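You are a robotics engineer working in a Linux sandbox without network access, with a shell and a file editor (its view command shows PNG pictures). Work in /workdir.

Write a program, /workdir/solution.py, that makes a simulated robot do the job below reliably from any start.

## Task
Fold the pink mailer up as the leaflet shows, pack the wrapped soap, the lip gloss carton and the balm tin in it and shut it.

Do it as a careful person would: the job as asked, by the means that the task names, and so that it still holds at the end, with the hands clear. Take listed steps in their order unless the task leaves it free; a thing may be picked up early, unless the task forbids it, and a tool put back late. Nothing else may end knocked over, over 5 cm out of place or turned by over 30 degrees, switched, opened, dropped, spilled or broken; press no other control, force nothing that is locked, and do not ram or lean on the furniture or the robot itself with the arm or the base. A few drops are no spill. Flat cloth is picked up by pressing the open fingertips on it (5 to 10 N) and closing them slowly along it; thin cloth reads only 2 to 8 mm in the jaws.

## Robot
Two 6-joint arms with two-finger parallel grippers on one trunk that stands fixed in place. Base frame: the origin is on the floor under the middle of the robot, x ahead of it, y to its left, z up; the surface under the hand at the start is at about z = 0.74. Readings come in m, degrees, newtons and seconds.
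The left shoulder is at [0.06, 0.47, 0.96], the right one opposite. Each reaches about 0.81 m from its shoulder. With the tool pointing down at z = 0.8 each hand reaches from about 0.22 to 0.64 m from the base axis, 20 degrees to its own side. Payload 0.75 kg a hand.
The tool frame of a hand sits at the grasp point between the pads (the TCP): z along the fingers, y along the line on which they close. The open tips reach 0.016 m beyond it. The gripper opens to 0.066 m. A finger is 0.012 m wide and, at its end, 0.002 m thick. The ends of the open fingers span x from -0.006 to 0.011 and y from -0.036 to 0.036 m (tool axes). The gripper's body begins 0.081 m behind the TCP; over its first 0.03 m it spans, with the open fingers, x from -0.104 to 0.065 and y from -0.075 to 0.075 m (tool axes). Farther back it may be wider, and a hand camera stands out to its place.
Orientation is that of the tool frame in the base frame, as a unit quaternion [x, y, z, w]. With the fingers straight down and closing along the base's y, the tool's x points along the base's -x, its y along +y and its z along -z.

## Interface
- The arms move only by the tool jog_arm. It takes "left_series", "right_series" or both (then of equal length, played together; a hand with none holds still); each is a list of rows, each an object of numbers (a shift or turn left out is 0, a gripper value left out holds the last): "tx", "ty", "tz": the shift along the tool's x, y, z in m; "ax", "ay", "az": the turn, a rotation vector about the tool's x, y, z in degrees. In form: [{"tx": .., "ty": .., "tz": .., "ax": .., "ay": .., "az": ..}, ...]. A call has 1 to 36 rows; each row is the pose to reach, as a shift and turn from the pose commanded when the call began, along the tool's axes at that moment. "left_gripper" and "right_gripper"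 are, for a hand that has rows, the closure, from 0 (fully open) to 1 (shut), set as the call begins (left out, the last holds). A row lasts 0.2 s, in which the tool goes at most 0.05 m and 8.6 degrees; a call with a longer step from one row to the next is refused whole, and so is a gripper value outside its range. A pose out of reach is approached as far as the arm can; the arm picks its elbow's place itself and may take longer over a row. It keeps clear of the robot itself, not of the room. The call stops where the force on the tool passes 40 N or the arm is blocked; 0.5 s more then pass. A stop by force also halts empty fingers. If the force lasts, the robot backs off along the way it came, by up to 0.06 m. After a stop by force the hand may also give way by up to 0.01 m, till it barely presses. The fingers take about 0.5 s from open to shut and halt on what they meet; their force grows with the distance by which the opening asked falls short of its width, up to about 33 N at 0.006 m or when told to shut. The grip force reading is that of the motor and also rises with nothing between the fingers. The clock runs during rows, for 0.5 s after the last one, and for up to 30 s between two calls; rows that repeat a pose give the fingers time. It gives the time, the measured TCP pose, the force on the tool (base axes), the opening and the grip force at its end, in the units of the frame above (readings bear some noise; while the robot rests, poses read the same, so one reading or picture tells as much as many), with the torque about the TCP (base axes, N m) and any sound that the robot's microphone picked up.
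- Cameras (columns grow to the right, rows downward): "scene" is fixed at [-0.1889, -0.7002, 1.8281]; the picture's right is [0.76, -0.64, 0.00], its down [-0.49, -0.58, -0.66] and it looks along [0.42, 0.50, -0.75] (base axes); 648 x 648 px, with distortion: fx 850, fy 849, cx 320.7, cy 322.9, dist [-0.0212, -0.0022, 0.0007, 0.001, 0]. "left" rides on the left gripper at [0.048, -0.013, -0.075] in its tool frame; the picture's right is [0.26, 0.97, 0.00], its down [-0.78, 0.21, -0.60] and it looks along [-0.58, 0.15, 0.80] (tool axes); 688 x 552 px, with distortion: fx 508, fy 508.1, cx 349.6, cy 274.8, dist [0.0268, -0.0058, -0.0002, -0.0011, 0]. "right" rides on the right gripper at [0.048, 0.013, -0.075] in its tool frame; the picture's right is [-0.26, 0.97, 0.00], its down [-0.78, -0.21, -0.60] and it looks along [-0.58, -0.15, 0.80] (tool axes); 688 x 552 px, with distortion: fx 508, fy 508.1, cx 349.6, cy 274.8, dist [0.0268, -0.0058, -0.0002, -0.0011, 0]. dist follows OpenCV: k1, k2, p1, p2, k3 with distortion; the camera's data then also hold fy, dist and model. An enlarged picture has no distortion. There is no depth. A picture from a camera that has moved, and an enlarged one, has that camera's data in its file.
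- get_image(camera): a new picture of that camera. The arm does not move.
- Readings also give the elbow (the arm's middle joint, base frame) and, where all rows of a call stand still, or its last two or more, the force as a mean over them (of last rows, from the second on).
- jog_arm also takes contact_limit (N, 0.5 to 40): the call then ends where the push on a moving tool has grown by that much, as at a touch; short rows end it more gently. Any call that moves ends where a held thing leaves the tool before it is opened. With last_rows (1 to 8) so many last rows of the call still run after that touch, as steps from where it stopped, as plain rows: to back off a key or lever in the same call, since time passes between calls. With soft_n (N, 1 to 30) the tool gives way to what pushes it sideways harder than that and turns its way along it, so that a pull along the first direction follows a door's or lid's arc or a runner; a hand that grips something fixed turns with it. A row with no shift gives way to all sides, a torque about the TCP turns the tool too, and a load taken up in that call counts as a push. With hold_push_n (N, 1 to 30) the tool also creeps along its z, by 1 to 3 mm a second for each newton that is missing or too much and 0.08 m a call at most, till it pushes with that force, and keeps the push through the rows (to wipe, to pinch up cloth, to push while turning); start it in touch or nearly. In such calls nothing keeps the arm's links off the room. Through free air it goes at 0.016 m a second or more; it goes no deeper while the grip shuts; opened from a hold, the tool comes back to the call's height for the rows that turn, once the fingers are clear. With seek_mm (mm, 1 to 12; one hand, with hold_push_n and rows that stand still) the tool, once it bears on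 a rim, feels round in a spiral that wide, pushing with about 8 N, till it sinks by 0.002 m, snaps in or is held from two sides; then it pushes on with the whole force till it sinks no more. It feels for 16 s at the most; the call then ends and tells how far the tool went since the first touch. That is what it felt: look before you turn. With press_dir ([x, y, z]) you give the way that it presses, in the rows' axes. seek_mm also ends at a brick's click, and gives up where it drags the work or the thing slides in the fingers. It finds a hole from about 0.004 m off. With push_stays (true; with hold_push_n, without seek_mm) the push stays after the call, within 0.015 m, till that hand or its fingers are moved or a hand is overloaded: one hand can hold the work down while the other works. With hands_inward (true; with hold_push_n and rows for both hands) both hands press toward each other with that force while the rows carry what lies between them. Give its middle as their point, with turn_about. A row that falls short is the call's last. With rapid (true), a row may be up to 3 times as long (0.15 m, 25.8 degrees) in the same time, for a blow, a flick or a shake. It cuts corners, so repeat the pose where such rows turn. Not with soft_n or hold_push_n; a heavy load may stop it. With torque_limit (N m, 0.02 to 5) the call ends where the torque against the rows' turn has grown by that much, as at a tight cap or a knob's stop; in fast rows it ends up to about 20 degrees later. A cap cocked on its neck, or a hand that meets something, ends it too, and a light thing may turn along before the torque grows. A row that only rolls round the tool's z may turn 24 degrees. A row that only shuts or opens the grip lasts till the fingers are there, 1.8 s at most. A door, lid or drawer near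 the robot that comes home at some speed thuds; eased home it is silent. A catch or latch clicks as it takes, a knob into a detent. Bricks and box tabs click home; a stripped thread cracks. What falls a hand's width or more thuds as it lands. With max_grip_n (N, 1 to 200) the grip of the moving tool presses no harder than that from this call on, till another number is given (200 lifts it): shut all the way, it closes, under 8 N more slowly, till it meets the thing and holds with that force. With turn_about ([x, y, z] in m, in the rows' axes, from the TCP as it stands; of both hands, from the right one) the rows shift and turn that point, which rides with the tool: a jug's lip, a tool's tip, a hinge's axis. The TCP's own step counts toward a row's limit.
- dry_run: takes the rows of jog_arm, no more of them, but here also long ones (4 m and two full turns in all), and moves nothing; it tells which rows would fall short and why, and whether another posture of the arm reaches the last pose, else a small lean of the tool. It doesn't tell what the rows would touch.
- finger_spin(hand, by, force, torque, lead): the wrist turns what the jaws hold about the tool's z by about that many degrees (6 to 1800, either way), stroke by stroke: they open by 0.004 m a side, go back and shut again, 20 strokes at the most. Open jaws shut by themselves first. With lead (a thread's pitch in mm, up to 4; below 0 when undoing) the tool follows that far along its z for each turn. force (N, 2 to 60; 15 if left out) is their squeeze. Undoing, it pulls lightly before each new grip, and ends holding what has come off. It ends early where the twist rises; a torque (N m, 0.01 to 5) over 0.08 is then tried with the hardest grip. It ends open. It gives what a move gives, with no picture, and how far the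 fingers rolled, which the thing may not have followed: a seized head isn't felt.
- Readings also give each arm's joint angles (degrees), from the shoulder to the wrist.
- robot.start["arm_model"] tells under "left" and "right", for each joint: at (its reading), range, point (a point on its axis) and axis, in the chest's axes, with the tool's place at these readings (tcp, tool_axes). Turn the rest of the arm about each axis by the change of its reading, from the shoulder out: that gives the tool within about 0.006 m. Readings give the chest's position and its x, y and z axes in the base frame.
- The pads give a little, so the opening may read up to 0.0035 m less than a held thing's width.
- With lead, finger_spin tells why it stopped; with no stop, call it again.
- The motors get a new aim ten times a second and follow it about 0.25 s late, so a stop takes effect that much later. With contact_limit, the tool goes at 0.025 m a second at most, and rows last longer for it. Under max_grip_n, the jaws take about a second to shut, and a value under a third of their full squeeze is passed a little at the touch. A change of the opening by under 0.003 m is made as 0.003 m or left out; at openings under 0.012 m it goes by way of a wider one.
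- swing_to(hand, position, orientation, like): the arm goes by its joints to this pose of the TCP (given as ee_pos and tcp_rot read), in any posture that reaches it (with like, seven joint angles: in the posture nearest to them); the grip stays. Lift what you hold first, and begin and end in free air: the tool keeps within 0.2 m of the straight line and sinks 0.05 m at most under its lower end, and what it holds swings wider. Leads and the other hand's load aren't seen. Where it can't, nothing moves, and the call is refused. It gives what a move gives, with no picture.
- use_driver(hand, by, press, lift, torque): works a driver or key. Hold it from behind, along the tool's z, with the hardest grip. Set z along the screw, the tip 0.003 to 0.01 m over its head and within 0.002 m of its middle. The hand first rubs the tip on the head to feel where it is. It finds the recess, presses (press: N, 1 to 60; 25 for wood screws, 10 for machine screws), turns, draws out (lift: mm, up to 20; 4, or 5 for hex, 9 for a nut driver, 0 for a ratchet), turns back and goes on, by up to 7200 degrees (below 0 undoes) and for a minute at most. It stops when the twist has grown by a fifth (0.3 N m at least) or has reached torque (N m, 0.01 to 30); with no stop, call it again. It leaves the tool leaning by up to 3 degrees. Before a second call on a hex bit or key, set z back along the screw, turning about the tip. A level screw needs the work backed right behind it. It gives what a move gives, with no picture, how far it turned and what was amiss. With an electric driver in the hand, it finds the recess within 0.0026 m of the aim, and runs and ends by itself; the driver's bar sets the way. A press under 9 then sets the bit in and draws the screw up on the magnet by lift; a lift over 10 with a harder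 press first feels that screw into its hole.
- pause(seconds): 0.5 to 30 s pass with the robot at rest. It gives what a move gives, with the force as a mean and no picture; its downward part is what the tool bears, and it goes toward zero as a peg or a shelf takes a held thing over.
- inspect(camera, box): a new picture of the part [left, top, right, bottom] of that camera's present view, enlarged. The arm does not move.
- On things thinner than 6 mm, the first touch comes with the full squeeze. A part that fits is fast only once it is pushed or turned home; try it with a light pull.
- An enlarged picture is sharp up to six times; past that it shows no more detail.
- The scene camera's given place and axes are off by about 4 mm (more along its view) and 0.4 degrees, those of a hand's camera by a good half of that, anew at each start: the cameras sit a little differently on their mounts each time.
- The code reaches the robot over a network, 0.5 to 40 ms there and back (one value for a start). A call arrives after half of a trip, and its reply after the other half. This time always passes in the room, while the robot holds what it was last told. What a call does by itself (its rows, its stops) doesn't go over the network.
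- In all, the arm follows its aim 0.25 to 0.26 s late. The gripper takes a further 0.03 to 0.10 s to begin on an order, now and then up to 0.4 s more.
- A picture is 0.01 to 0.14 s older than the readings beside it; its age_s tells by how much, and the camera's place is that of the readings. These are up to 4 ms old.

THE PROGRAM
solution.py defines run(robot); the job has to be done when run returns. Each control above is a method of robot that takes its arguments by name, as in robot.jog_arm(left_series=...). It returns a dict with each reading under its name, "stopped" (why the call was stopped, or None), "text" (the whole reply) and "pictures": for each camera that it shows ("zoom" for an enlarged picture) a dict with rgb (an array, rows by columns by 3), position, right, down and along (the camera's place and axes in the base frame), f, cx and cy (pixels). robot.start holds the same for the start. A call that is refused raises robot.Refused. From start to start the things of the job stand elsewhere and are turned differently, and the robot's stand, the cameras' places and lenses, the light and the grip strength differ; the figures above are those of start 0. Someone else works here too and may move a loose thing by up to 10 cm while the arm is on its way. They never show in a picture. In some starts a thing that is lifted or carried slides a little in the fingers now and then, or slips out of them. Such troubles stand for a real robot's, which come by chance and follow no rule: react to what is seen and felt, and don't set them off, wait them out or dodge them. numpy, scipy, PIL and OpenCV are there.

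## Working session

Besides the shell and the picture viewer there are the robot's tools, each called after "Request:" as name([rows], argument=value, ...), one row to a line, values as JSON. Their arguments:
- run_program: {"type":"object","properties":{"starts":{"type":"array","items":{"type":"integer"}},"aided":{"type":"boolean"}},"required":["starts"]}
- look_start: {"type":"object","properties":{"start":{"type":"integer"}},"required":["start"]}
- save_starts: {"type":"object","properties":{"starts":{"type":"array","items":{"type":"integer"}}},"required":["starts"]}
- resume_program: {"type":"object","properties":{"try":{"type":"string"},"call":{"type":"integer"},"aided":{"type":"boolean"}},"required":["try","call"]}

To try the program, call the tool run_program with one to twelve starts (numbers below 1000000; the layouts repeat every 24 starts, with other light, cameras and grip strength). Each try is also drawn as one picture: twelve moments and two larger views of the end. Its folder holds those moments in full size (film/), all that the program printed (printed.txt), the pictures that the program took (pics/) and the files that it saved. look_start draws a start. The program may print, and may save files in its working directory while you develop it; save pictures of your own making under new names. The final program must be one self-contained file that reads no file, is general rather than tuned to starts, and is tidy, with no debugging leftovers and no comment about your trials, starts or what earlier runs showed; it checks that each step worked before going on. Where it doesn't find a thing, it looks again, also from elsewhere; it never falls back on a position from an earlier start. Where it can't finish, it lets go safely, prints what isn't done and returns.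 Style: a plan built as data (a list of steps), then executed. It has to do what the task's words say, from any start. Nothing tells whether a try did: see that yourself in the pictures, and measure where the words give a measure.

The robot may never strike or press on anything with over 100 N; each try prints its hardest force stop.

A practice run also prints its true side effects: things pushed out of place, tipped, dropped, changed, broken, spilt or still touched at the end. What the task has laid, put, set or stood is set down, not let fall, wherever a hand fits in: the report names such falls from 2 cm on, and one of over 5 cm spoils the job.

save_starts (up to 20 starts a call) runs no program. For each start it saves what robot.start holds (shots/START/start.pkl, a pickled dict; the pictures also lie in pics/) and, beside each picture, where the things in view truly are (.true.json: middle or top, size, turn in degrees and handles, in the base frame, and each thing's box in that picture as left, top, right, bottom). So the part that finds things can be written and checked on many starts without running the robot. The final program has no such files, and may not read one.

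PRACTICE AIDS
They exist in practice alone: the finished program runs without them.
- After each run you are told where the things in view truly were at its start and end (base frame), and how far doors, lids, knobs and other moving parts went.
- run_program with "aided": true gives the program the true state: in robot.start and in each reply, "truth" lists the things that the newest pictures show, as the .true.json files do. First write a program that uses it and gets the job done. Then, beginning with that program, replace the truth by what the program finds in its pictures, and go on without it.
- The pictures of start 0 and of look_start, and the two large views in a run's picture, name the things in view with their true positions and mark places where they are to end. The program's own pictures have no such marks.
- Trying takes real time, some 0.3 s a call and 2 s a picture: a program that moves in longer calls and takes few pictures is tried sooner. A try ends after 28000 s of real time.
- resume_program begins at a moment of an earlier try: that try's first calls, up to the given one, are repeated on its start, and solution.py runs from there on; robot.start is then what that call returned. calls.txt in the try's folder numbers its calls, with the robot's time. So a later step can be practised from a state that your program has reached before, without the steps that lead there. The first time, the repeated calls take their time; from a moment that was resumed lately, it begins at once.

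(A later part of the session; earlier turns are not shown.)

```bash
cd /workdir; cat src/60_steps.py
```

```text
# ---------------------------------------------------------------- the steps

SETTING_TIME = 9                           # seconds that a crease is held to make it stay

# Where the mailer lies for each part of the work, so that both hands reach it: x, y and yaw.
WALL_STATION = (0.37, 0.185, -45)
TURNING_PLACE = (0.37, 0.25)
EAR_STATION = {"left": (0.40, 0.22, -95), "right": (0.39, 0.22, 88)}
ROLL_STATION = (0.37, 0.11, -88)
PACKING_STATION = (0.35, 0.10, -27)


HANDLES = {"left lid wing": (-136, 192), "left back ear": (-145, 86)}    # where flaps are taken at their edges


def spanning(flap, roll, angle, height, opening):
    """The tool pose with one fingertip on the card and the other outside a flap's edge, tilted by an angle."""
    R, (u, v) = facing(180, angle, roll), HANDLES[flap]
    return pose(R, np.array([u + 62, v, height]) * MM - R @ tip(int(np.sign(R[0, 1])), opening * MM))


def scooping(flap, inside, height):
    """The tool pose with the lower finger so far inside a flap's edge."""
    R, (u, v) = facing(0, 52, -90), HANDLES[flap]
    return fingertip((u + inside, v, height), R, -int(np.sign(R[2, 1])), 30)


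def holding(flap, wall=0, angle=38, lean=0):
    return pinching(flap, {"back wall": wall, flap: angle}, HANDLES[flap][1], 30, -90, lean)


def lift_ease(job, flap, roll, box=None):
    return job.ease("left", [spanning(flap, roll, *way, 66) for way in ((-2, 70), (-2, 0), (35, 0), (35, 60))], box)


def take_ease(job, flap, box=None):
    return job.ease("left", [scooping(flap, -16, 45), scooping(flap, -16, 3), holding(flap)], box)


def lift_flap(job, flap):
    """Pinch a flap between its edge and the card, and bend it up far enough to get a finger under it."""
    def span(*way):
        return spanning(flap, roll, *way)
    if job.angles[flap] > 12:
        return
    roll = max((-90, 90), key=lambda roll: lift_ease(job, flap, roll) - roll / 30)
    job.go("left", span(-2, 40, 66), opening=66)
    job.confirm()
    job.look_closely("left")
    job.line("left", span(-2, 8, 66), free=True)
    job.rig.settle("left")
    job.look_closely("left")
    job.line("left", span(-2, 1, 66), speed=0.012)
    job.rig.press({"left": 18})
    height = 1 + (job.at("left")[2, 3] - span(-2, 1, 66)[2, 3]) / MM
    job.line("left", span(-2, height, 61), opening=0, max_grip_n=9, wait=2, speed=0.012)
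    job.note("pinch")
    job.line("left", *[span(angle, height, 61) for angle in (10, 20, 28, 35)], speed=0.03)
    job.note("bent")
    job.wait(2)
    job.line("left", span(35, height + 2, 66), forces=np.zeros(3), opening=66, max_grip_n=200, wait=1)
    job.line("left", span(35, 45, 66))
    job.angles[flap] = 17


def take_flap(job, flap):
    """Slide a finger under a lifted flap and grip it."""
    job.go("left", scooping(flap, -16, 40), opening=30)
    job.line("left", scooping(flap, -14, 3), free=True)
    job.line("left", scooping(flap, 22, 4))
    job.line("left", holding(flap), opening=0, wait=3)
    job.note("gripped")
    job.check_grip("left", flap)


def leave_flap(job, flap):
    job.jaws("left", 30)
    job.line("left", scooping(flap, 15, 8), scooping(flap, -16, 10), scooping(flap, -16, 40), speed=0.1)
    job.angles[flap] = 19


def on_free_table(job, T):
    """A pose of the flat blank, shifted away from the leaflet and the board as far as needed."""
    corners = np.insert(OUTLINE, 2, 0, 1)
    far = max(apply(job.box, corners)[:, 0].max(), job.bounds[0] + 0.02)
    return shift(min(0, far - apply(T, corners)[:, 0].max()), max(0, -0.015 - apply(T, corners)[:, 1].min())) @ T


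def slide_blank(job, flap, goal):
    start = on_free_table(job, job.box)
    way = [on_free_table(job, blend(start, goal, s)) for s in np.linspace(0, 1, 9)[:-1]]
    job.rig.line({"left": [up(3) @ T @ holding(flap) for T in way] + [goal @ holding(flap)]}, speed=0.06)
    job.box = goal
    job.note("there")


def fetch_blank(job):
    """Where the hand cannot get at the lid's wing, slide the blank by an ear to where it can."""
    wing, ear = HANDLES

    def wing_ease(box):
        return min(max(lift_ease(job, wing, roll, box) for roll in (-90, 90)), take_ease(job, wing, box))
    if wing_ease(job.box) > 11:
        return
    places = [on_free_table(job, job.place((x, y, yaw))) for x in (0.37, 0.39) for y in (0.15, 0.19, 0.23) for yaw in (-72, -66, -60, -54)]
    goal = max(places, key=lambda box: min(wing_ease(box), take_ease(job, ear, box) + 4))
    job.note(f"goal {goal[:2,3]*1000} {yaw_of(goal):.0f} {wing_ease(goal):.0f} {take_ease(job, ear, goal):.0f}")
    lift_flap(job, ear)
    take_flap(job, ear)
    slide_blank(job, ear, goal)
    leave_flap(job, ear)


def rock_blank(job):
    """Start the back wall's crease by the wing, then lay the lid down so that the floor tips up."""
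    wing = "left lid wing"

    def grip(wall):
        return holding(wing, wall, *between(wall, [(0, 38, 0), (15, 34, -25), (35, 25, -55), (60, 15, -72), (120, 10, -72)]))
    take_flap(job, wing)
    slide_blank(job, wing, job.place(WALL_STATION))
    job.hold_down("right", (65, -25), facing(job.bearing("right", 65, -25), 42), 22)
    walls = np.linspace(0, 105, 17)[1:]
    job.line("left", *map(grip, walls), forces=[3 * panel_poses({"back wall": wall})["lid"][:3, 2] for wall in walls], speed=0.08)
    job.note(105)
    job.wait(4)
    job.line("left", grip(90), grip(75), grip(62), holding(wing, 55, 18, -55), holding(wing, 48, 20, -40),
             holding(wing, 44, 22, -28), forces=np.zeros(3), speed=0.1)
    job.let_up("right")
    job.angles["back wall"] = 44
    job.park("right")
    job.line("left", *[holding(wing, wall, 42 - wall / 2.2, -28) for wall in (34, 24, 14, 5)], speed=0.08)
    job.note("laid")
    job.rock = 44
    leave_flap(job, wing)


def raise_front_wall(job):
    rock = job.rock

    def grip(angle, rock=0.0, height=30):
        return rocked(rock) @ pinching("front wall", {"front wall": angle}, 25, height, 90, 5)
    job.go("left", grip(0, rock, 90), opening=66)
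    job.line("left", grip(0, rock))
    job.jaws("left", 0)
    job.line("left", *[grip(60 * s, rock * (1 - s)) for s in np.linspace(0, 1, 7)[1:]],
             *[grip(angle) for angle in np.linspace(60, 140, 9)[1:]], forces=-3 * EZ, speed=0.07)
    job.wait(SETTING_TIME)
    job.line("left", *[grip(angle) for angle in (128, 116, 104, 92, 84)], forces=np.zeros(3), speed=0.07)
    job.jaws("left", 40)
    job.angles["front wall"], job.rock = 75, 0
    job.line("left", grip(84, height=85), speed=0.1)


def raise_back_wall(job):
    def contact(angle, gap=0.0):
        heading, tilt, u, v = between(angle, [(45, -58, 88, -40, 195), (90, -58, 65, 15, 175), (118, -58, 40, 25, 160),
                                              (132, -58, 22, 25, 125), (140, -58, 12, 25, 108)])
        return pushing("lid", {"back wall": angle, "lid": 3 * (v > 122)}, (u, v), facing(heading, tilt, -90), gap=gap)
    first = job.angles["back wall"]
    job.hold_down("right", (160, -25), facing(job.bearing("right", 160, -25) + 13, 37), 24)
    job.go("left", contact(first, 18)[0], opening=0)
    job.push_through("left", [contact(angle) for angle in np.linspace(first, 140, 15)], 5)
    job.push_through("left", [contact(140)], 8)
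    job.note(140)
    job.wait(SETTING_TIME)
    job.push_through("left", [contact(angle) for angle in np.linspace(140, 70, 8)], 1)
    job.angles["back wall"] = 86
    job.let_up("right")


def turn_mailer(job, station):
    start, station, arm = job.box, job.place(station), job.rig.arms["left"]
    place = TURNING_PLACE if job.angles["left outer wall"] < 45 else (start[:2, 3] + station[:2, 3]) / 2
    options = []
    for roll in (90, -90):
        grip = pinching("front wall", job.angles, 0, 25, roll)
        for change in (yaw_of(station) - yaw_of(start)) % 360 - np.array([0, 360]):
            way = [flat(*place, yaw_of(start) + change * s, start[2, 3] + 0.008) for s in np.linspace(0, 1, 13)]
            way = [up(8) @ start, *way, up(8) @ station, station]
            options.append((min(25, *[arm.margin(T @ grip) for T in way]) - abs(change) / 60, grip, way))
    _, grip, way = max(options, key=lambda option: option[0])
    job.go("left", back(grip, 60), opening=40)
    job.line("left", grip)
    job.jaws("left", 0)
    job.rig.line({"left": [T @ grip for T in way]}, speed=0.08)
    job.box = station
    job.jaws("left", 40)
    job.line("left", back(grip, 50), speed=0.12)


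def inward(side, swing=0.0):
    """The heading across the mailer from one of its sides, swung toward the lid."""
    return 90 + SENSE[side] * (90 - swing)


def fold_ears(job, side):
    sense = SENSE[side]

    def contact(wall, angle, gap=0.0):
        ear = f"{side} {wall} ear"
        swing, = between(angle, [(0, -8), (90, 10), (140, 15)] if wall == "back" else [(0, 10), (140, 0)])
        tilt, height = between(angle, [(25, 55, 30), (70, 46, 20)])
        spot = (sense * 136, (59.5 + height) * (1 if wall == "back" else -1))
        return pushing(ear, {**job.angles, ear: angle}, spot, facing(inward(side, swing), tilt, -90 * sense), gap=gap)
    job.hold_down("right", (-sense * 145, -8), facing(inward(OTHER[side], 0), 32), 18)
    for wall in ("back", "front"):
        start = contact(wall, 0, 14)[0]
        job.go("left", shift(sense * 0.025) @ start, opening=0)
        job.line("left", start, speed=0.08)
        job.push_through("left", [contact(wall, angle) for angle in np.linspace(0, 143, 11)], 3.5)
        job.note(143)
        job.wait(SETTING_TIME)
        job.push_through("left", [contact(wall, angle) for angle in np.linspace(130, 65, 5)], 0)
        job.angles[f"{side} {wall} ear"] = 85
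        job.line("left", up(15) @ shift(sense * 0.03) @ job.at("left"), speed=0.12)
    job.let_up("right")


def straighten_lid(job):
    """Stand the back wall upright and flatten the wing, so that the side walls pass."""
    def grip(wall, wing):
        return pinching("left lid wing", {**job.angles, "back wall": wall, "left lid wing": wing}, 190, 28, -90, -25)
    first = grip(job.angles["back wall"], job.angles["left lid wing"])
    job.hold_down("right", (145, -8), facing(180, 32), 20)
    job.go("left", back(first, 45), opening=60)
    job.line("left", first)
    job.jaws("left", 0)
    job.line("left", grip(90, 5), grip(99, -10), grip(99, -27), speed=0.06)
    job.note("pushed")
    job.wait(3)
    job.line("left", grip(96, -12), grip(88, -3), speed=0.05)
    job.jaws("left", 40)
    job.line("left", back(job.at("left"), 45), speed=0.12)
    job.angles.update({"back wall": 87, "left lid wing": 0})
    job.let_up("right")


def side_angles(side, outer, roll=0.0):
    return {f"{side} outer wall": outer, f"{side} wall top": 0.55 * roll, f"{side} inner wall": 0.45 * roll}


def roll_side(job, side, station):
    sense, holder, clicks = SENSE[side], OTHER[side], job.rig.clicks

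    def grip(angle):
        return pinching("front wall", {"front wall": angle}, -sense * 35, 30, -90 * sense, -28 * sense)

    def axes(tilt, lean, spin=90):
        return turn(EX, lean) @ facing(inward(side), tilt, -spin * sense)

    def contact(outer, roll=0.0, opening=0.0):
        *turns, v = between(outer + roll, [(15, 46, 0, 20, -8), (45, 55, 0, 35, -8), (90, 36, 15, 90, -8), (135, 22, 28, 90, 4), (180, 10, 34, 90, 16)])
        return pushing(f"{side} inner wall", side_angles(side, outer, roll), (sense * 207, v), axes(*turns), -1 * sense, opening)

    def astride(opening, height, lean=43):
        return fingertip((sense * (96.5 - opening / 2), lean - 7, height), axes(0, lean))
    first = job.angles["front wall"]
    job.go(holder, back(grip(first), 55), opening=40)
    job.line(holder, grip(first))
    job.jaws(holder, 0)
    edge = 95 if job.angles[f"{holder} outer wall"] > 45 else 227
    rise = np.degrees(np.arcsin(62 / (227 + edge)))

    def tipped(share):
        return shift(-sense * edge * MM) @ pose(turn(EY, -sense * rise * share)) @ shift(sense * edge * MM) @ grip(first)
    under = contact(14)[0]
    job.go(side, up(15) @ shift(sense * 0.055) @ under, opening=0)
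    job.line(holder, tipped(0.5), tipped(1))
    job.line(side, under)
    job.move({holder: [tipped(0.3), tipped(0), grip(91)], side: [under, contact(16)[0], contact(16)[0]]},
             forces={holder: [0 * EZ, -8 * EZ, -18 * EZ]})
    job.push_through(side, [contact(angle) for angle in np.linspace(20, 90, 8)], 2.5)
    job.note(90)
    if station is not None:
        held = {hand: job.at(hand) for hand in HANDS}
        job.line(holder, held[holder], forces=-10 * EZ)
        station = job.place(station)
        way = [inv(job.box) @ blend(job.box, station, s) for s in (0.25, 0.5, 0.75, 1)]
        job.move({hand: [T @ held[hand] for T in way] for hand in HANDS})
        job.box = station
        job.line(holder, held[holder], forces=-18 * EZ)
    for opening in (22, 44, 66):
        job.line(side, contact(90, opening / 4, opening)[0], opening=opening)
    job.push_through(side, [contact(90, roll, 66) for roll in (30, 45, 60, 75, 90, 100)], 6)
    job.note(100)
    job.line(side, contact(90, 115, 56)[0], opening=56)
    for opening, height, lean in ((46, 36, 36), (36, 32, 38), (26, 30, 40), (17, 28, 42)):
        job.line(side, astride(opening, height, lean), opening=opening, forces=-3 * EZ, wait=1)
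    job.line(side, astride(11, 28), opening=0, max_grip_n=8, wait=4)
    job.note('comb')
    job.cut()
    job.line(side, job.at(side), forces=np.zeros(3))
    job.jaws(side, 26, max_grip_n=200)
    job.line(side, back(astride(11, 16), 70), speed=0.1)
    job.angles.update(side_angles(side, 90, 180), **{"front wall": 87})


def fold_wing(job, side):
    sense, holder, wing = SENSE[side], OTHER[side], f"{side} lid wing"
    grip = pinching("front wall", {"front wall": 90}, -sense * 12, 28, -90 * sense, -20 * sense)

    def contact(angle, gap=0.0):
        swing, = between(angle, [(0, -20), (60, -5), (150, 15)])
        return pushing(wing, {**job.angles, wing: angle}, (sense * 126, 180), facing(inward(side, swing), 66, 90 * sense), gap=gap)
    job.go(holder, up(55) @ grip, opening=40)
    job.line(holder, grip)
    job.jaws(holder, 0)
    job.line(holder, grip, forces=-12 * EZ)
    start = contact(-5, 12)[0]
    job.go(side, back(start, 35), opening=0)
    job.line(side, start, speed=0.08)
    job.push_through(side, [contact(angle) for angle in np.linspace(0, 150, 11)], 5)
    job.wait(SETTING_TIME)
    job.push_through(side, [contact(angle) for angle in np.linspace(130, 65, 5)], 0)
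    job.angles[wing] = 88
    job.line(side, back(job.at(side), 45), speed=0.12)
    job.line(holder, grip, forces=np.zeros(3))
    job.jaws(holder, 30)
    job.line(holder, up(55) @ grip, speed=0.12)


ITEMS = {  # width across the jaws (mm), squeeze (N), where it is lowered and where it is let go (u, mm)
    "soap": (48, 12, -22, -24), "carton": (22, 6, 30, -11), "tin": (48, 12, 42, 40)}
PACKING_TILT, GRIP_HEIGHT = 29, 11


def pack(job, item):
    width, squeeze, lowered, left_at = ITEMS[item]
    rig, arm = job.rig, job.rig.arms["right"]
    x, y, yaw = job.find(item)

    def grasp(heading, tilt, height=0):
        return flat(x, y, heading, TABLE) @ fingertip((4, 0, GRIP_HEIGHT + height), facing(0, tilt))

    def merit(heading, tilt):
        margin = min(16, *[arm.margin(grasp(heading, tilt, height)) for height in (0, 40, 120)])
        return margin + tilt / 3 - abs(wrap(heading - yaw, 180)) / 15 - abs(arm.solve(grasp(heading, tilt))[5]) / 40 if margin > 0 else -99
    headings = yaw + (np.arange(0, 360, 15) if item == "tin" else np.array([0, 180]))
    heading, tilt = max(((h, t) for h in headings for t in PACKING_TILT - np.array([0, 7, 14, 21])), key=lambda way: merit(*way))
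    job.travel("right", grasp(heading, tilt, 50), opening=66)
    rig.line({"right": grasp(heading, tilt)}, free=True)
    job.grip("right", squeeze)
    rig.line({"right": grasp(heading, tilt, 40)})

    def inside(u, height, v=6):
        return fingertip((u, v, 12 + height), turn(EY, -u / 3.6) @ facing(90, PACKING_TILT))
    rig.glide({"right": [grasp(heading, tilt, 85), job.box @ inside(0, 90, -30)]})
    job.line("right", inside(lowered, 80), inside(lowered, 3), inside(left_at, 0), speed=0.04)
    job.jaws("right", width + 7, max_grip_n=200)
    job.line("right", inside(left_at, 25), inside(left_at / 2, 80), speed=0.08)


def crease_tuck(job):
    def grip(angle, height=28):
        return pinching("tuck flap", {**job.angles, "lid": -2, "tuck flap": angle}, -25, height, -90, 30)
    job.go("left", back(grip(0), 45), opening=40)
    job.line("left", grip(0))
    job.jaws("left", 0)
    job.line("left", grip(0), forces=-7 * EZ)
    job.line("left", *map(grip, np.linspace(13, 104, 8)), speed=0.07)
    job.wait(SETTING_TIME)
    job.line("left", *[grip(angle) for angle in (90, 78, 66)], forces=np.zeros(3), speed=0.07)
    job.jaws("left", 30)
    job.line("left", back(grip(66), 45), speed=0.1)
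    job.angles["tuck flap"] = 62


def shut_lid(job):
    def astride(lid, tuck, reach=32):
        poses = panel_poses({**job.angles, "lid": lid, "tuck flap": tuck})
        ends = apply(poses["lid"], (0, (237 - reach) * MM, 0)), apply(poses["tuck flap"], (0, (237 + reach) * MM, 0))
        R = facing(90, lid + tuck / 2 - 90, 90)
        return pose(R, np.mean(ends, 0) - R @ tip(0)), np.linalg.norm(ends[0] - ends[1]) / MM
    lid, tuck = job.angles["lid"], job.angles["tuck flap"]
    T, opening = astride(lid, tuck)
    job.go("left", back(T, 40), opening=opening)
    job.line("left", T)
    for lid, tuck in ((2, 78), (6, 92), (12, 105), (20, 118), (35, 118), (48, 118), (58, 118), (68, 116)):
        T, opening = astride(lid, tuck)
        job.line("left", T, opening=opening - 3, forces=-4 * EZ, speed=0.03)
    job.note("in")
    for lid, tilt, opening in ((70, 28, 44), (73, 15, 58), (78, 5, 66), (84, 0, 66), (90, 0, 66)):
        R = facing(90, tilt, 90)
        T, way = pushing("lid", {**job.angles, "lid": lid}, (0, 205), R, int(np.sign(R[1, 1])), opening)
        job.line("left", T, opening=opening, forces=way * 5, speed=0.04)
    job.rig.press({"left": 12})
    job.wait(SETTING_TIME)
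    job.let_up("left")
    job.angles.update({"lid": 90, "tuck flap": 90})


PLAN = [
    (fetch_blank,),
    (lift_flap, "left lid wing"),
    (rock_blank,),
    (raise_front_wall,),
    (raise_back_wall,),
    (turn_mailer, EAR_STATION["right"]),
    (fold_ears, "right"),
    (turn_mailer, EAR_STATION["left"]),
    (fold_ears, "left"),
    (straighten_lid,),
    (roll_side, "right", ROLL_STATION),
    (roll_side, "left", None),
    (fold_wing, "left"),
    (fold_wing, "right"),
    (turn_mailer, PACKING_STATION),
    (pack, "soap"),
    (pack, "carton"),
    (pack, "tin"),
    (crease_tuck,),
    (shut_lid,),
]
```

```bash
cd /workdir; cat dev/harness.py dev/mk.sh dev/lib.py dev/coll.py dev/dry.py; cat /tmp/hook.py
```

```text
# ------------------------------------------------ development harness
import pickle, json, os, copy
np.set_printoptions(suppress=True, linewidth=200, precision=1)
class Spy:
    def __init__(s, robot, n=0):
        s._r=robot; s.n=n; s.start=robot.start; s.Refused=robot.Refused; s.T={}; s.told={}; s.log=[]; s._take(robot.start)
    def _take(s,r):
        s.now={t['name']:t for t in r.get('truth',[])}; s.T.update(s.now)
    def __getattr__(s,k):
        f=getattr(s._r,k)
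        def g(**kw):
            s.n+=1
            r=f(**kw); s._take(r)
            if r.get('stopped'): P('STOP',s.n,r['stopped'][:90])
            odd=[l[:260] for l in r.get('text','').split('\n') if not l.startswith(('time_s','left_','right_','chest','left joints','right joints','taken','truth','stopped','stops so far'))]
            if odd and k!='inspect': P('NOTE',s.n,odd,out=not QUIET)
            return r
        return g
LOG=open('log.txt','w')
def P(*a,out=True):
    if out: print(*a)
    print(*a,file=LOG,flush=True)
def short(n): return ''.join(w[0] if w not in('wing','top','tuck') else w[:2] for w in n.replace('pink mailer ','').split())
def true_angles(spy): return {short(n):v['now'] for n,v in spy.now.items() if 'now' in v}
def show(spy,tag='',out=True):
    m=spy.now.get('pink mailer')
    P(f'#{spy.n}',tag,(m['centre'],m['yaw'],m['tilt']) if m else None,' '.join(f"{n}={v:.0f}" for n,v in sorted(true_angles(spy).items()) if abs(v)>0.9),out=out)
def true_box(spy):
    t=spy.now; m=t['pink mailer']
    loc={'right outer wall':(0.094,0),'left outer wall':(-0.094,0),'front wall':(0,-0.0595),'back wall':(0,0.0595)}
    A=[(0,0)];Bp=[m['centre'][:2]]
    for k,v in loc.items():
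        if 'pink mailer '+k in t: A.append(v);Bp.append(t['pink mailer '+k]['pivot'][:2])
    A=np.array(A);Bp=np.array(Bp);a=A-A.mean(0);b=Bp-Bp.mean(0)
    yaw=np.degrees(np.arctan2((a[:,0]*b[:,1]-a[:,1]*b[:,0]).sum(),(a*b).sum())) if len(A)>3 else m['yaw']
    return flat(*(Bp.mean(0)-turn(EZ,yaw)[:2,:2]@A.mean(0)),yaw,0.74)
def save(name,spy,obj):
    rig=obj if isinstance(obj,Rig) else obj.rig
    r=rig.robot; rig.robot=None; rep=rig.reply; rig.reply={k:v for k,v in rep.items() if k!='pictures'}
    def plain(o):
        if isinstance(o,(Rig,Arm)) or type(o).__name__ in('Job','Mailer'): return ('OBJ',type(o).__name__,{k:plain(v) for k,v in o.__dict__.items()})
        if isinstance(o,dict): return {k:plain(v) for k,v in o.items()}
        return o
    pickle.dump((spy.n,plain(obj)),open(f'ck_{name}.pkl','wb')); rig.robot=r; rig.reply=rep
    P('CK',name,spy.n,out=False)
def load(path,robot=None):
    n,o=pickle.load(open('/workdir/runs/'+path,'rb'))
    def build(o):
        if isinstance(o,tuple) and len(o)==3 and isinstance(o[0],str) and o[0]=='OBJ':
            x=object.__new__(globals()[o[1]]); x.__dict__.update({k:build(v) for k,v in o[2].items()}); return x
        if isinstance(o,dict): return {k:build(v) for k,v in o.items()}
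        return o
    o=build(o)
    if robot is None: return o
    spy=Spy(robot,n); (o if isinstance(o,Rig) else o.rig).robot=spy
    return spy,o
def miss(rig,h):
    a=rig.arms[h]; return (a.tool()[:3,3]-a.tool(a.aim)[:3,3])*1000
def put(R,p,point):
    return pose(R,np.asarray(p,float)-R@point)
def relook(rig,h,B,spans=(50,35,20,10,5,3)):
    a=rig.arms[h]; pic=rig.picture(h); cam=a.tool()@a.camera
    seen,match=fit_blank(pic,inv(cam)@B,slack=(0.003,0.01),spans=spans)
    N=cam@seen; e=inv(B)@N; P('relook',len(match[0]),e[:3,3]*1000,np.degrees(rotvec(e)))
    return N
def low_finger(R,d):
    return 1 if (R[:,1]@np.asarray(d,float))>0 else -1
def lowest(R,finger,opening):
    pts=np.array([(x,s*(opening/2+y),TIP_Z) for x in(-0.0016,0.008) for y in(0,0.0025) for s in((finger,) if finger else(-1,1))])
    z=pts@R[2]; return pts[z<z.min()+0.0004].mean(0)
def hp(B,u,v,z,heading,tilt,roll=0,point=None,opening=0):
    R=facing(heading,tilt,roll)
    if point is None: point=lowest(R,0,opening)
    return B@put(R,np.array([u,v,z])*MM,point)
def bearing(rig,h,B,u,v):
    p=apply(B,(u*MM,v*MM,0))-rig.arms[h].shoulder; return np.degrees(np.arctan2(p[1],p[0]))-yaw_of(B)
def where(rig,h,B,point=None):
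    a=rig.arms[h]; T=inv(B)@a.tool()
    return apply(T,lowest(T[:3,:3],0,a.opening) if point is None else point)*1000
def pinch_lift(spy,rig,B,edge,out,name,press,force,gap=4,pre=-2.2,angles=(30,),h='left',speed=0.03,verbose=True):
    L=rig.arms[h]; d=np.array([np.cos(np.radians(out)),np.sin(np.radians(out)),0]); edge=np.array([*edge,0])*MM; gap*=MM
    def Hr(roll,a,z,op):
        R=facing(out,a,roll); return B@put(R,edge+d*(gap-0.066)+(0,0,z),tip(low_finger(R,-d),op))
    roll=max((90,-90),key=lambda r:min(L.margin(Hr(r,0,0,.066)),L.margin(Hr(r,angles[-1],0,.066)))-0.01*abs(L.solve(Hr(r,0,0,.066))[5]))
    H=lambda *a:Hr(roll,*a)
    def tips():
        T=inv(B)@L.tool(); s=low_finger(T[:3,:3],-d)
        return [np.array([(p-edge)@d,p[2]])*1000 for p in (apply(T,tip(s,L.opening)),apply(T,tip(-s,L.opening)))]
    def st(a):
        if verbose: P(a,*tips(),rig.reply[h+'_ft_force'][2],L.opening,rig.reply[h+'_grasp_force'],true_angles(spy).get(name))
    rig.glide({h:H(pre,0.04,0.066)},jaws={h:0.066}); B=relook(rig,h,B); rig.line({h:H(pre,0.008,0.066)},free=True); rig.settle(h); B=relook(rig,h,B,(10,5,3))
    z=0.003-press*MM
    rig.line({h:H(pre,z,0.066)},speed=0.012); st('down')
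    op=0.066-gap-0.001
    rig.line({h:H(pre,z,op)},speed=0.012,jaws={h:0},wait=2,max_grip_n=force); st('pinch')
    for a in angles:
        rig.line({h:H(a,z,op)},speed=speed); st(a)
        if rig.reply[h+'_grasp_force']<0.8: break
    rig.line({h:H(a,z,0.066)},jaws={h:0.066},wait=1,max_grip_n=200)
    rig.line({h:H(a,0.06,0.066)}); show(spy,'up')
    return B
def fingers(rig,h,B):
    a=rig.arms[h]; T=inv(B)@a.tool(); return [apply(T,tip(s,a.opening))*1000 for s in(-1,1)]
def best_roll(rig,h,make,rolls=(90,-90)):
    a=rig.arms[h]
    def sc(r):
        Ts=make(r); Ts=[Ts] if isinstance(Ts,np.ndarray) else Ts
        m=min(a.margin(T) for T in Ts); return min(m,25)-(0.01*abs(a.solve(Ts[0])[5]) if m>-90 else 0)
    return max(rolls,key=sc)
def pinch2(spy,rig,B,edge,out,name,press=12,force=5,gap=4,pre=-2.0,angles=(10,20,30),h='left',speed=0.03,verbose=True,look=True):
    L=rig.arms[h]; d=np.array([np.cos(np.radians(out)),np.sin(np.radians(out)),0]); edge=np.array([*edge,0])*MM; gap*=MM
    def Hr(roll,a,z,op):
        R=facing(out,a,roll); return B@put(R,edge+d*(gap-0.066)+(0,0,z),tip(low_finger(R,-d),op))
    roll=best_roll(rig,h,lambda r:[Hr(r,0,0,.066),Hr(r,angles[-1],0,.066)])
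    H=lambda *a:Hr(roll,*a)
    def tips():
        T=inv(B)@L.tool(); s=low_finger(T[:3,:3],-d)
        return [np.array([(p-edge)@d,p[2]])*1000 for p in (apply(T,tip(s,L.opening)),apply(T,tip(-s,L.opening)))]
    def st(a):
        if verbose: P(a,*tips(),rig.reply[h+'_ft_force'][2],L.opening,rig.reply[h+'_grasp_force'],true_angles(spy).get(name),spy.now['pink mailer']['centre'][:2])
    rig.glide({h:H(pre,0.04,0.066)},jaws={h:0.066})
    if look: B=relook(rig,h,B)
    rig.line({h:H(pre,0.008,0.066)},free=True); rig.settle(h)
    if look: B=relook(rig,h,B,(10,5,3))
    rig.line({h:H(pre,0.001,0.066)},speed=0.012); z=tips()[0][1]*MM; rig.press({h:press}); st('down')
    op=0.066-gap-0.001
    rig.line({h:H(pre,z,op)},speed=0.012,jaws={h:0},wait=2,max_grip_n=force); st('pinch')
    for a in angles:
        rig.line({h:H(a,z,op)},speed=speed); st(a)
        if rig.reply[h+'_grasp_force']<0.8: break
    L.push=np.zeros(3)
    rig.line({h:H(a,z+0.002,0.066)},jaws={h:0.066},wait=1,max_grip_n=200)
    rig.line({h:H(a,0.06,0.066)}); show(spy,'up')
    return B
def sp(B,u,v,z,heading,tilt,roll,opening=0.066):
    """lowest point of the lower finger at u,v,z"""
    R=facing(heading,tilt,roll); f=1 if R[2,1]<0 else -1
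    return B@put(R,np.array([u,v,z])*MM,tip(f,opening)+(0,f*0.0025*(tilt>5),0))
def spw(rig,h,B):
    a=rig.arms[h]; T=inv(B)@a.tool(); f=1 if T[2,1]<0 else -1
    return apply(T,tip(f,a.opening)+(0,f*0.0025,0))*1000
def F(rig,h,B): return B[:3,:3].T@np.array(rig.reply[h+'_ft_force'])
def boxnow(spy,rig): return rig.C@true_box(spy)
def hold(rig,h,B,u,v,heading,tilt,roll,force,z=3):
    H=lambda z:hp(B,u,v,z,heading,tilt,roll)
    rig.glide({h:H(z+50)},jaws={h:0}); rig.line({h:H(z+6)},free=True); rig.line({h:H(z-4)},speed=0.02); rig.press({h:force})
def unhold(rig,h,up=0.06):
    a=rig.arms[h]; a.push=np.zeros(3); rig.line({h:shift(z=up)@a.tool(a.aim)})
def on_panel(B,name,angles,u,v,z=1.5):
    return B@panel_poses(angles)[name]@shift(u*MM,v*MM,z*MM)
def wallgrip(B,u,r,theta,roll,lean=0,dz=0):
    """tips r mm from the front hinge on the wall at angle theta; lean tilts the hand within the wall's plane (toward +u when positive)"""
    R=facing(90,90,roll)            # fingers along +v, jaws vertical
    R=turn(EZ,lean)@R
    return shift(z=dz*MM)@B@panel_poses({'front wall':theta})['front wall']@put(R,np.array([u,-59.5-r,1.5])*MM,tip(0))
def edgegrip(B,name,angles,along,r,roll,lean=0,dz=0):
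    """tips r mm from the panel's crease, fingers pointing at the crease"""
    _,point,out,_=PANELS[name]
    R=turn(EZ,lean)@facing(np.degrees(np.arctan2(-out[1],-out[0])),90,roll)
    return shift(z=dz*MM)@B@panel_poses(angles)[name]@put(R,point+out*r*MM+abs(out[[1,0,2]])*along*MM,tip(0))
def natural(rig,h,p,tilt,rolls=(0,),dh=0):
    """world tool axes heading along the arm's bearing"""
    a=rig.arms[h]; b=np.degrees(np.arctan2(*(np.asarray(p)-a.shoulder)[1::-1]))
    return facing(b+dh,tilt,rolls[0])
def drag(spy,rig,B,goal,spots={'left':(-118,90),'right':(125,0)},N=13):
    n=int(max(abs(wrap(yaw_of(goal)-yaw_of(B)))/20,np.linalg.norm(goal[:2,3]-B[:2,3])/0.08))+1
    Bs=[blend(B,goal,k/(n*4)) for k in range(n*4+1)]
    pts={h:[apply(b,np.array([*spots[h],3])*MM) for b in Bs] for h in HANDS}
    def H(h,p,dz=0):
        R=natural(rig,h,p,tilt[h]); return put(R,p+(0,0,dz*MM),lowest(R,0,0))
    tilt={}
    for h in HANDS:
        for t in (0,10,20,30,38,45,50):
            tilt[h]=t
            if min(rig.arms[h].margin(H(h,p,dz)) for p in pts[h] for dz in(0,50))>15: break
    P('tilt',tilt)
    rig.glide({h:H(h,pts[h][0],50) for h in HANDS},jaws={h:0 for h in HANDS}); rig.line({h:H(h,pts[h][0],7) for h in HANDS},free=True)
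    rig.line({h:H(h,pts[h][0],-4) for h in HANDS},speed=0.02)
    dz={h:where(rig,h,B)[2]-3 for h in HANDS}; rig.press({h:N for h in HANDS}); P('dz',dz)
    for k in range(n):
        for h in HANDS:
            d=pts[h][4*k+4]-pts[h][4*k]; rig.arms[h].push=-EZ*N+0.35*N*d/(np.linalg.norm(d)+0.004)
        rig.line({h:[H(h,p,dz[h]) for p in pts[h][4*k+1:4*k+5]] for h in HANDS},speed=0.04); show(spy,f"drag {miss(rig,'left')} {miss(rig,'right')} {F(rig,'left',B)} {F(rig,'right',B)}")
    for h in HANDS: rig.arms[h].push=np.zeros(3)
    rig.line({h:shift(z=0.07)@rig.arms[h].tool() for h in HANDS})
def touching(B,panel,angles,spot,R,finger=0,opening=0.0,off=0):
    """tool pose with a fingertip on the outer face of a panel, and the way that it pushes"""
    T=panel_poses(angles)[panel]; n=T[:3,2]; p=apply(T,np.array([*spot,-off])*MM)
    c=tip_corners(finger,opening); mid=c.mean(0); lead=((c-mid)@R.T@n).max()
    return B@put(R,p-n*lead,mid),B[:3,:3]@n
def lerp(x,table):
    t=np.array(table,float); return [np.interp(x,t[:,0],t[:,k]) for k in range(1,t.shape[1])]
def status(spy,rig,B,tag,h='left'):
    o='right' if h=='left' else 'left'
    show(spy,f"{tag} m{B[:3,:3].T@miss(rig,h)} op{rig.arms[h].opening*1000:.0f} F{F(rig,h,B).round()} o{B[:3,:3].T@miss(rig,o)}")
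LONG={short(n):n for n in PANELS}
QUIET=False
def _note(job,tag):
    spy=job.rig.robot
    if spy is None: return
    s=' '.join(f"{h[0]}:m{(job.box[:3,:3].T@miss(job.rig,h)).round()} op{job.rig.arms[h].opening*1000:.0f}" for h in HANDS)
    m=spy.now.get('pink mailer'); e=''
    if m: d=inv(job.box)@job.rig.C@flat(*m['centre'][:2],m['yaw'],TABLE); e=f"box({d[0,3]*1000:.0f},{d[1,3]*1000:.0f},{yaw_of(d):.0f},z{m['centre'][2]*1000-741:.0f},t{m['tilt']})"
    old=getattr(spy,'told',{}); now=true_angles(spy); spy.told={**old,**now}
    P(f'#{spy.n}',tag,s.replace('. ',' ').replace('.]',']'),e,' '.join(f"{n}={v:.0f}" for n,v in sorted(now.items()) if abs(v-old.get(n,0))>1.9),out=not QUIET)
Job.note=_note
def zoom_on(job,half=0.3):
    spy=job.rig.robot; p=spy.start['pictures']['scene'] if 'pictures' in spy.start and 'scene' in spy.start['pictures'] else job.scene0
    q=apply(inv(camera_pose(p))@job.box,(0,0.04,0.05)); c=pixels(p,q); r=half*p['f']/q[2]
    return spy.inspect(camera='scene',box=[int(np.clip(x,0,648)) for x in (c[0]-r,c[1]-r,c[0]+r,c[1]+r)])['pictures']['zoom']
def true_look(job,tag=''):
    spy=job.rig.robot; pic=zoom_on(job)
    m=spy.now.get('pink mailer',{})
    if m.get('tilt',9)<3: job.box=boxnow(spy,job.rig)
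    for n,v in true_angles(spy).items(): job.angles[LONG[n]]=v
    job.rock=m.get('tilt',0) if m.get('tilt',0)>10 else 0
    pickle.dump(dict(pic=pic,box=job.box,angles=dict(job.angles),rock=job.rock,m=m,C=job.rig.C,truth=spy.now),open(f'look_{tag}.pkl','wb'))
def run_steps(spy,job,first,last=99,look=true_look):
    for k,(f,*args) in list(enumerate(PLAN))[first:last]:
        f(job,*args)
        job.park(*HANDS)
        spy.get_image(camera='scene'); job.note(f'{k} {f.__name__} done')
        if look: look(job,k+1)
        save(str(k+1),spy,job)
def begin(robot):
    spy=Spy(robot); rig=Rig(spy); B,scene,views,spread=survey(rig); spy.get_image(camera='scene')
    rig.C=B@inv(true_box(spy)); P('cal',len(views),round(spread,2),(B[:3,3]-true_box(spy)[:3,3])*1000)
    job=Job(rig,B); job.scene0={k:v for k,v in scene.items() if k not in('rgb','pink','hue','light')}; true_look(job,0); save('0',spy,job)
    return spy,job
ITEM_NAMES={'soap':'wrapped soap','carton':'lip gloss carton','tin':'balm tin'}
def true_find(job,item):
    spy=job.rig.robot; spy.get_image(camera='scene'); t=spy.T[ITEM_NAMES[item]]
    return t['centre'][0],t['centre'][1],t['yaw']+90*0
def items_in_box(job):
    spy=job.rig.robot; spy.get_image(camera='scene'); B=true_box(spy)
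    for k,n in ITEM_NAMES.items():
        t=spy.now.get(n)
        if t: P(k,(apply(inv(B),t['centre'])*1000).round(),round(wrap(t['yaw']-yaw_of(B))),t['tilt'])
if not hasattr(Job,'find'): Job.find=true_find
def peek(job,hand,target,heading,tilt,away=0.2,roll=0,half=70):
    """put a hand camera to look at a point (mm, box frame) and take a zoom"""
    arm=job.rig.arms[hand]; R=facing(heading,tilt,roll); sight=R@arm.camera[:3,2]
    T=pose(R,np.array(target)*MM-away*sight-R@arm.camera[:3,3]); job.go(hand,T,opening=66)
def snap(job,hand,target,half=70):
    arm=job.rig.arms[hand]; p=job.rig.robot.start['pictures'][hand] if hand in job.rig.robot.start.get('pictures',{}) else dict(f=508,cx=349.6,cy=274.8)
    c=pixels(p,apply(inv(arm.tool()@arm.camera)@job.box,np.array(target)*MM))
    return job.rig.robot.inspect(camera=hand,box=[int(x) for x in (c[0]-half,c[1]-half*0.8,c[0]+half,c[1]+half*0.8)])
#!/bin/bash
# usage: dev/mk.sh < experiment  -> solution.py
cd /workdir; cat src/[1-8]*.py dev/harness.py - > solution.py; python3 -m py_compile solution.py
import glob,os,sys
_src=''.join(open(f).read() for f in sorted(glob.glob('/workdir/src/[1-8]*.py')))
exec(compile(_src,'src','exec'))
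import pickle,json
np.set_printoptions(suppress=True, linewidth=200, precision=1)
def load_pic(path):
    path=path.replace('.png','').replace('.json','')
    d=json.load(open(path+'.json')); d['rgb']=cv2.imread(path+'.png')[:,:,::-1].copy(); return d
def truth(n):
    out={}
    for f in glob.glob(f'/workdir/shots/{n}/pics/*.true.json'):
        for t in json.load(open(f))['things']: out[t['name']]=t
    return out
_h=open('/workdir/dev/harness.py').read().replace("LOG=open('log.txt','w')","LOG=open(os.devnull,'w')")
exec(compile(_h,'harness','exec'))
exec(compile(open('/workdir/dev/coll.py').read(),'coll','exec'))
ARMS={h:Arm(h) for h in HANDS}
from scipy.optimize import nnls
from scipy.spatial import ConvexHull
def boxpts(x,y,z): return np.array([(a,b,c) for a in x for b in y for c in z],float)*MM
def hand_parts(opening):
    h=opening/2/MM; P={}
    for s in(-1,1):
        P[f'f{s}']=np.vstack([boxpts((-1.6,8.05),(s*h,s*(h+2.5)),(15.9,)),boxpts((-25,24),(s*(h+5.8),s*(h+27.5)),(-45,))])
        P[f'c{s}']=boxpts((-27,27),(s*(h+3),s*(h+28)),(-45,-75))
    P['rail']=boxpts((-20,22),(-77,77),(-70,-92))
    P['motor']=boxpts((-30,30),(-35,35),(-92,-200))
    P['cam']=boxpts((20,65),(-30,30),(-68,-105))
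    P['stalk']=np.vstack([boxpts((-30,),(-20,20),(-100,-140)),boxpts((-70,),(-20,20),(-110,-140))])
    P['block']=np.vstack([boxpts((-62,),(-22,22),(-100,-135)),boxpts((-105,),(-22,22),(-83,-120))])
    return P
def dist(A,B):
    ca,cb=A.mean(0),B.mean(0)
    D=(A[:,None]-B[None]).reshape(-1,3)*1000
    w=3000; M=np.vstack([D.T,np.full(len(D),w)])
    x,_=nnls(M,np.array([0,0,0,w],float),maxiter=500)
    return np.linalg.norm(D.T@x/x.sum())
def hand_at(T,opening): return {k:apply(T,v) for k,v in hand_parts(opening).items()}
def panels_at(B,angles):
    out={}
    for n,T in panel_poses(angles).items():
        o=PANELS[n][3]; o=o[ConvexHull(o).vertices]
        out[n]=apply(B@T,np.vstack([np.insert(o,2,0,1),np.insert(o,2,CARD,1)]))
    return out
def gaps(A,B,limit=30):
    out=[]
    for a,p in A.items():
        for b,q in B.items():
            if max((p.min(0)-q.max(0)).max(),(q.min(0)-p.max(0)).max())*1000>limit: continue
            d=dist(p,q)
            if d<limit: out.append((round(d,1),a,b))
    return sorted(out)
def draw(groups,eye,target,size=420,scale=1100,img=None):
    z=unit(np.array(target)-eye); x=unit(np.cross(z,EZ if abs(z[2])<0.999 else EY)); y=np.cross(z,x); R=np.array([x,y,z])
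    im=np.full((size,size,3),235,np.uint8); zb=np.full((size,size),1e9,np.float32); gx,gy=np.meshgrid(np.arange(size),np.arange(size))
    for parts,col in groups:
        for p in parts.values():
            c=(p-target)@R.T; H=ConvexHull(c,qhull_options='QJ')
            for s,e in zip(H.simplices,H.equations):
                if e[2]>-1e-3: continue
                m=np.zeros((size,size),np.uint8); cv2.fillConvexPoly(m,np.round((c[s,:2]*scale+size/2)*16).astype(np.int32),1,shift=4); m=m>0
                d=-(e[3]+e[0]*(gx[m]-size/2)/scale+e[1]*(gy[m]-size/2)/scale)/e[2]; d=np.clip(d,c[s,2].min(),c[s,2].max())
                k=d<zb[m]; ii=(gy[m][k],gx[m][k]); zb[ii]=d[k]; im[ii]=np.array(col)*(0.45+0.55*abs(e[:3]@unit((0.3,0.5,0.8))))
    return im
def views(groups,target,eyes=((0,0,1),(0,-1,0.001),(-0.6,-0.8,0.7)),**k):
    return np.hstack([draw(groups,np.array(target)+e,np.array(target),**k) for e in eyes])
PINK,BLUE,GREEN=(255,150,170),(90,130,255),(90,200,110)
import functools,itertools
@functools.lru_cache(None)
def hand_cloud(opening,step=0.006):
    pts=[];names=[]
    for n,p in hand_parts(opening).items():
        H=ConvexHull(p,qhull_options='QJ'); q=[]
        for s in H.simplices:
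            a,b,c=p[s]; k=int(max(np.linalg.norm(a-b),np.linalg.norm(a-c),np.linalg.norm(b-c))/step)+1
            q+=[a+(b-a)*i/k+(c-a)*j/k for i in range(k+1) for j in range(k+1-i)]
        q=np.array(q); _,i=np.unique(np.round(q/(step*(0.6 if n[0]=='f' else 1.2))),axis=0,return_index=True); q=np.vstack([q[i],p])
        pts.append(q); names+=[n]*len(q)
    return np.vstack(pts),np.array(names)
_PL={n:ConvexHull(PANELS[n][3]).equations for n in PANELS}
def panel_gaps(pts,B,angles):
    out={}
    for n,T in panel_poses(angles).items():
        q=apply(inv(B@T),pts); e=_PL[n]
        d=np.maximum((q[:,:2]@e[:,:2].T+e[:,2]).max(1),0); out[n]=np.hypot(d,np.maximum(abs(q[:,2]-0.0015)-0.0015,0))
    return out
def clear(T,opening,B,angles,tipfree=0.02,touch=(),finger=0):
    """least gap (mm) of the hand to panels, table and stand; points within tipfree of the tip are ignored for the touched panels"""
    c,names=hand_cloud(round(opening,4)); w=apply(T,c); near=(c[:,2]>TIP_Z-tipfree)&(c[:,1]*finger>=0); best=(99,'')
    for n,d in panel_gaps(w,B,angles).items():
        if n in touch or touch=='all': d=np.where(near,1,d)
        i=d.argmin(); best=min(best,(d[i]*1000,names[i]+'/'+short(n)))
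    d=np.where(c[:,2]>TIP_Z-0.02,1,w[:,2]-TABLE); i=d.argmin(); best=min(best,(d[i]*1000,names[i]+'/table'))
    d=np.maximum(w[:,0]-0.18,w[:,2]-0.83); i=d.argmin(); best=min(best,(d[i]*1000,names[i]+'/stand'))
    return round(best[0],1),best[1]
def hands_gap(Ta,oa,Tb,ob):
    from scipy.spatial import cKDTree
    return round(cKDTree(apply(Ta,hand_cloud(round(oa,4))[0])).query(apply(Tb,hand_cloud(round(ob,4))[0]))[0].min()*1000)
exec(open('/workdir/dev/lib.py').read())
import traceback
class DryRig(Rig):
    clicks=0
    def __init__(s):
        s.robot=None; s.arms={h:Arm(h) for h in HANDS}; s.rows=0; s.quiet=False; s.stat={}
        for a in s.arms.values(): a.aim=a.joints=a.solve(parked(a.name)); a.command=a.tool()
    def play(s,tracks,jaws=None,pushes=None,wait=0,free=False,**o):
        job=s.job
        fr=[f for f in traceback.extract_stack() if f.filename=='src' and f.name not in('line','go','travel','glide','jaws','push_through','move','<listcomp>')]
        for h,v in (jaws or {}).items(): s.arms[h].opening=max(v,0.003) if v<0.003 else v
        n=max([len(r) for r in tracks.values()]+[1]); s.rows+=n+wait+3
        def st(k,v): s.stat[k]=min(s.stat.get(k,9e9),v)
        for h,rows in tracks.items():
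            a=s.arms[h]; other=s.arms[OTHER[h]]; worst={}; m=(99,); hg=999
            for i,q in list(enumerate(rows))[::-1][::2]:
                T=a.tool(q); c,names=hand_cloud(round(a.opening,3)); w=apply(T,c); far=c[:,2]<TIP_Z-0.045
                if not s.quiet:
                  for pn,d in panel_gaps(w,job.box@rocked(job.rock),job.angles).items():
                    d=np.where(far|free,d,1); k=d.argmin()
                    if d[k]<0.006: worst[names[k]+'/'+short(pn)]=min(worst.get(names[k]+'/'+short(pn),(9,)),(d[k],i))
                el=a.chain(q)[1][2]
                for nm,d in (('table',np.where(far,w[:,2]-TABLE,1)),('stand',np.maximum(w[:,0]-0.18,w[:,2]-0.83)),('leaflet',np.maximum(job.bounds[0]+(w[:,2]-TABLE)*0.25-w[:,0],w[:,2]-1.05)),('board',np.maximum(w[:,1]+0.017,w[:,2]-0.765) if fr[-1].name!='pack' else w[:,0]+9),
                             ('wall',job.bounds[1]-np.maximum(w[:,1],el[1]+0.06)),('base',np.hypot(w[:,0]-0.06,w[:,1]-a.shoulder[1])-0.09)):
                    k=d.argmin(); st(nm,d[k]*1000)
                    if d[k]<0.008: worst[names[k]+'/'+nm]=min(worst.get(names[k]+'/'+nm,(9,)),(d[k],i))
                mm=np.r_[q-JOINT_LOW,JOINT_HIGH-q,q[4]-8]; m=min(m,(mm.min(),int(mm.argmin())%6+1 if mm.argmin()<12 else 'S',i)); st('margin',mm.min()); st('j2',q[1]); st('-j3',-q[2])
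                if not s.quiet: hg=min(hg,hands_gap(T,a.opening,other.tool(tracks[other.name][min(i,len(tracks[other.name])-1)] if other.name in tracks else other.aim),other.opening))
            jump=abs(np.diff(np.vstack([a.aim]+list(rows)),axis=0)).max(); st('-jump',-jump)
            if not s.quiet and (worst or m[0]<12 or hg<25 or jump>14):
                print(f"  {'>'.join(f.name for f in fr[-2:])}:{fr[-1].lineno-BASE} {h[0]} n{len(rows)} {'free' if free else ''}",f'margin {m[0]:.0f}(j{m[1]}@{m[2]})' if m[0]<12 else '',f'hands {hg}' if hg<25 else '',f'jump {jump:.0f}' if jump>14 else '',' '.join(f'{k}={v[0]*1000:.0f}@{v[1]}' for k,v in worst.items()))
            a.aim=a.joints=rows[-1]
        return True
    def press(s,f): return True
    def settle(s,*a,**k): pass
BASE=_src[:_src.index('# ---------------------------------------------------------------- the steps')].count('\n')
Job.wait=lambda s,t:None
Job.check_grip=Job.look_closely=lambda *a,**k:0
save=lambda *a:0
def dry(box,angles,first,last=99,at={},quiet=False,plan=None,**more):
    rig=DryRig(); rig.quiet=quiet; job=Job(rig,box); rig.job=job; job.__dict__.update(more); job.angles.update({LONG[k]:v for k,v in angles.items()})
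    for h,T in at.items(): rig.arms[h].aim=rig.arms[h].joints=rig.arms[h].solve(box@T)
    for k,(f,*args) in list(enumerate(plan or PLAN))[first:last]:
        if not quiet: print(k,f.__name__,*[a for a in args if isinstance(a,str)])
        rig.stat={}
        try:
            f(job,*args); job.park(*HANDS)
        except Trouble as e: print('   TROUBLE',e,traceback.extract_tb(e.__traceback__)[1].lineno-BASE)
        if quiet: print(f'{k:2d} {f.__name__:17s}',' '.join(f'{a}={b:.0f}' for a,b in rig.stat.items()))
    if not quiet: print('seconds',rig.rows*0.2)
    return job
def tools(side):
    sense,holder=SENSE[side],OTHER[side]
    def axes(tilt, lean): return turn(EX, lean) @ facing(inward(side), tilt, 90 * sense)
    def grip(angle,lean=22): return pinching("front wall", {"front wall": angle}, -sense * 35, 30, -90 * sense, -lean * sense)
    def hook(t=55,s=10,lean=0,v=-8,z=68):
        R=axes(t,lean); f=int(np.sign(-sense*R[0,1])); op=(9.5+s*np.sin(np.radians(t)))/np.cos(np.radians(t))-0.095*s
        return pose(R,np.array([sense*87,v,z])*MM-R@(tip(f,(op+0.19*s)*MM)-(0,0,s*MM))),op
    def foot(b,c,gap=0,lean=42,op=40):
        R=grip(90,lean)[:3,:3]; f=int(np.sign(R[1,1]))
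        return pushing(f"{side} inner wall",{f"{side} outer wall":90,f"{side} wall top":b,f"{side} inner wall":c},(sense*209,op-59),R,f,op,gap)
    return axes,grip,hook,foot
def stat(job,side,t):
    spy=job.rig.robot; m=spy.now.get('pink mailer',{})
    P(spy.n,t,*[(job.box[:3,:3].T@miss(job.rig,h)).round() for h in (side,OTHER[side])],job.rig.reply[side+'_grasp_force'],round(job.rig.arms[side].opening*1000,1),{k:v for k,v in true_angles(spy).items() if k in('bw','fw',side[0]+'wto',side[0]+'iw',side[0]+'ow')},m.get('centre'),m.get('yaw'))
```

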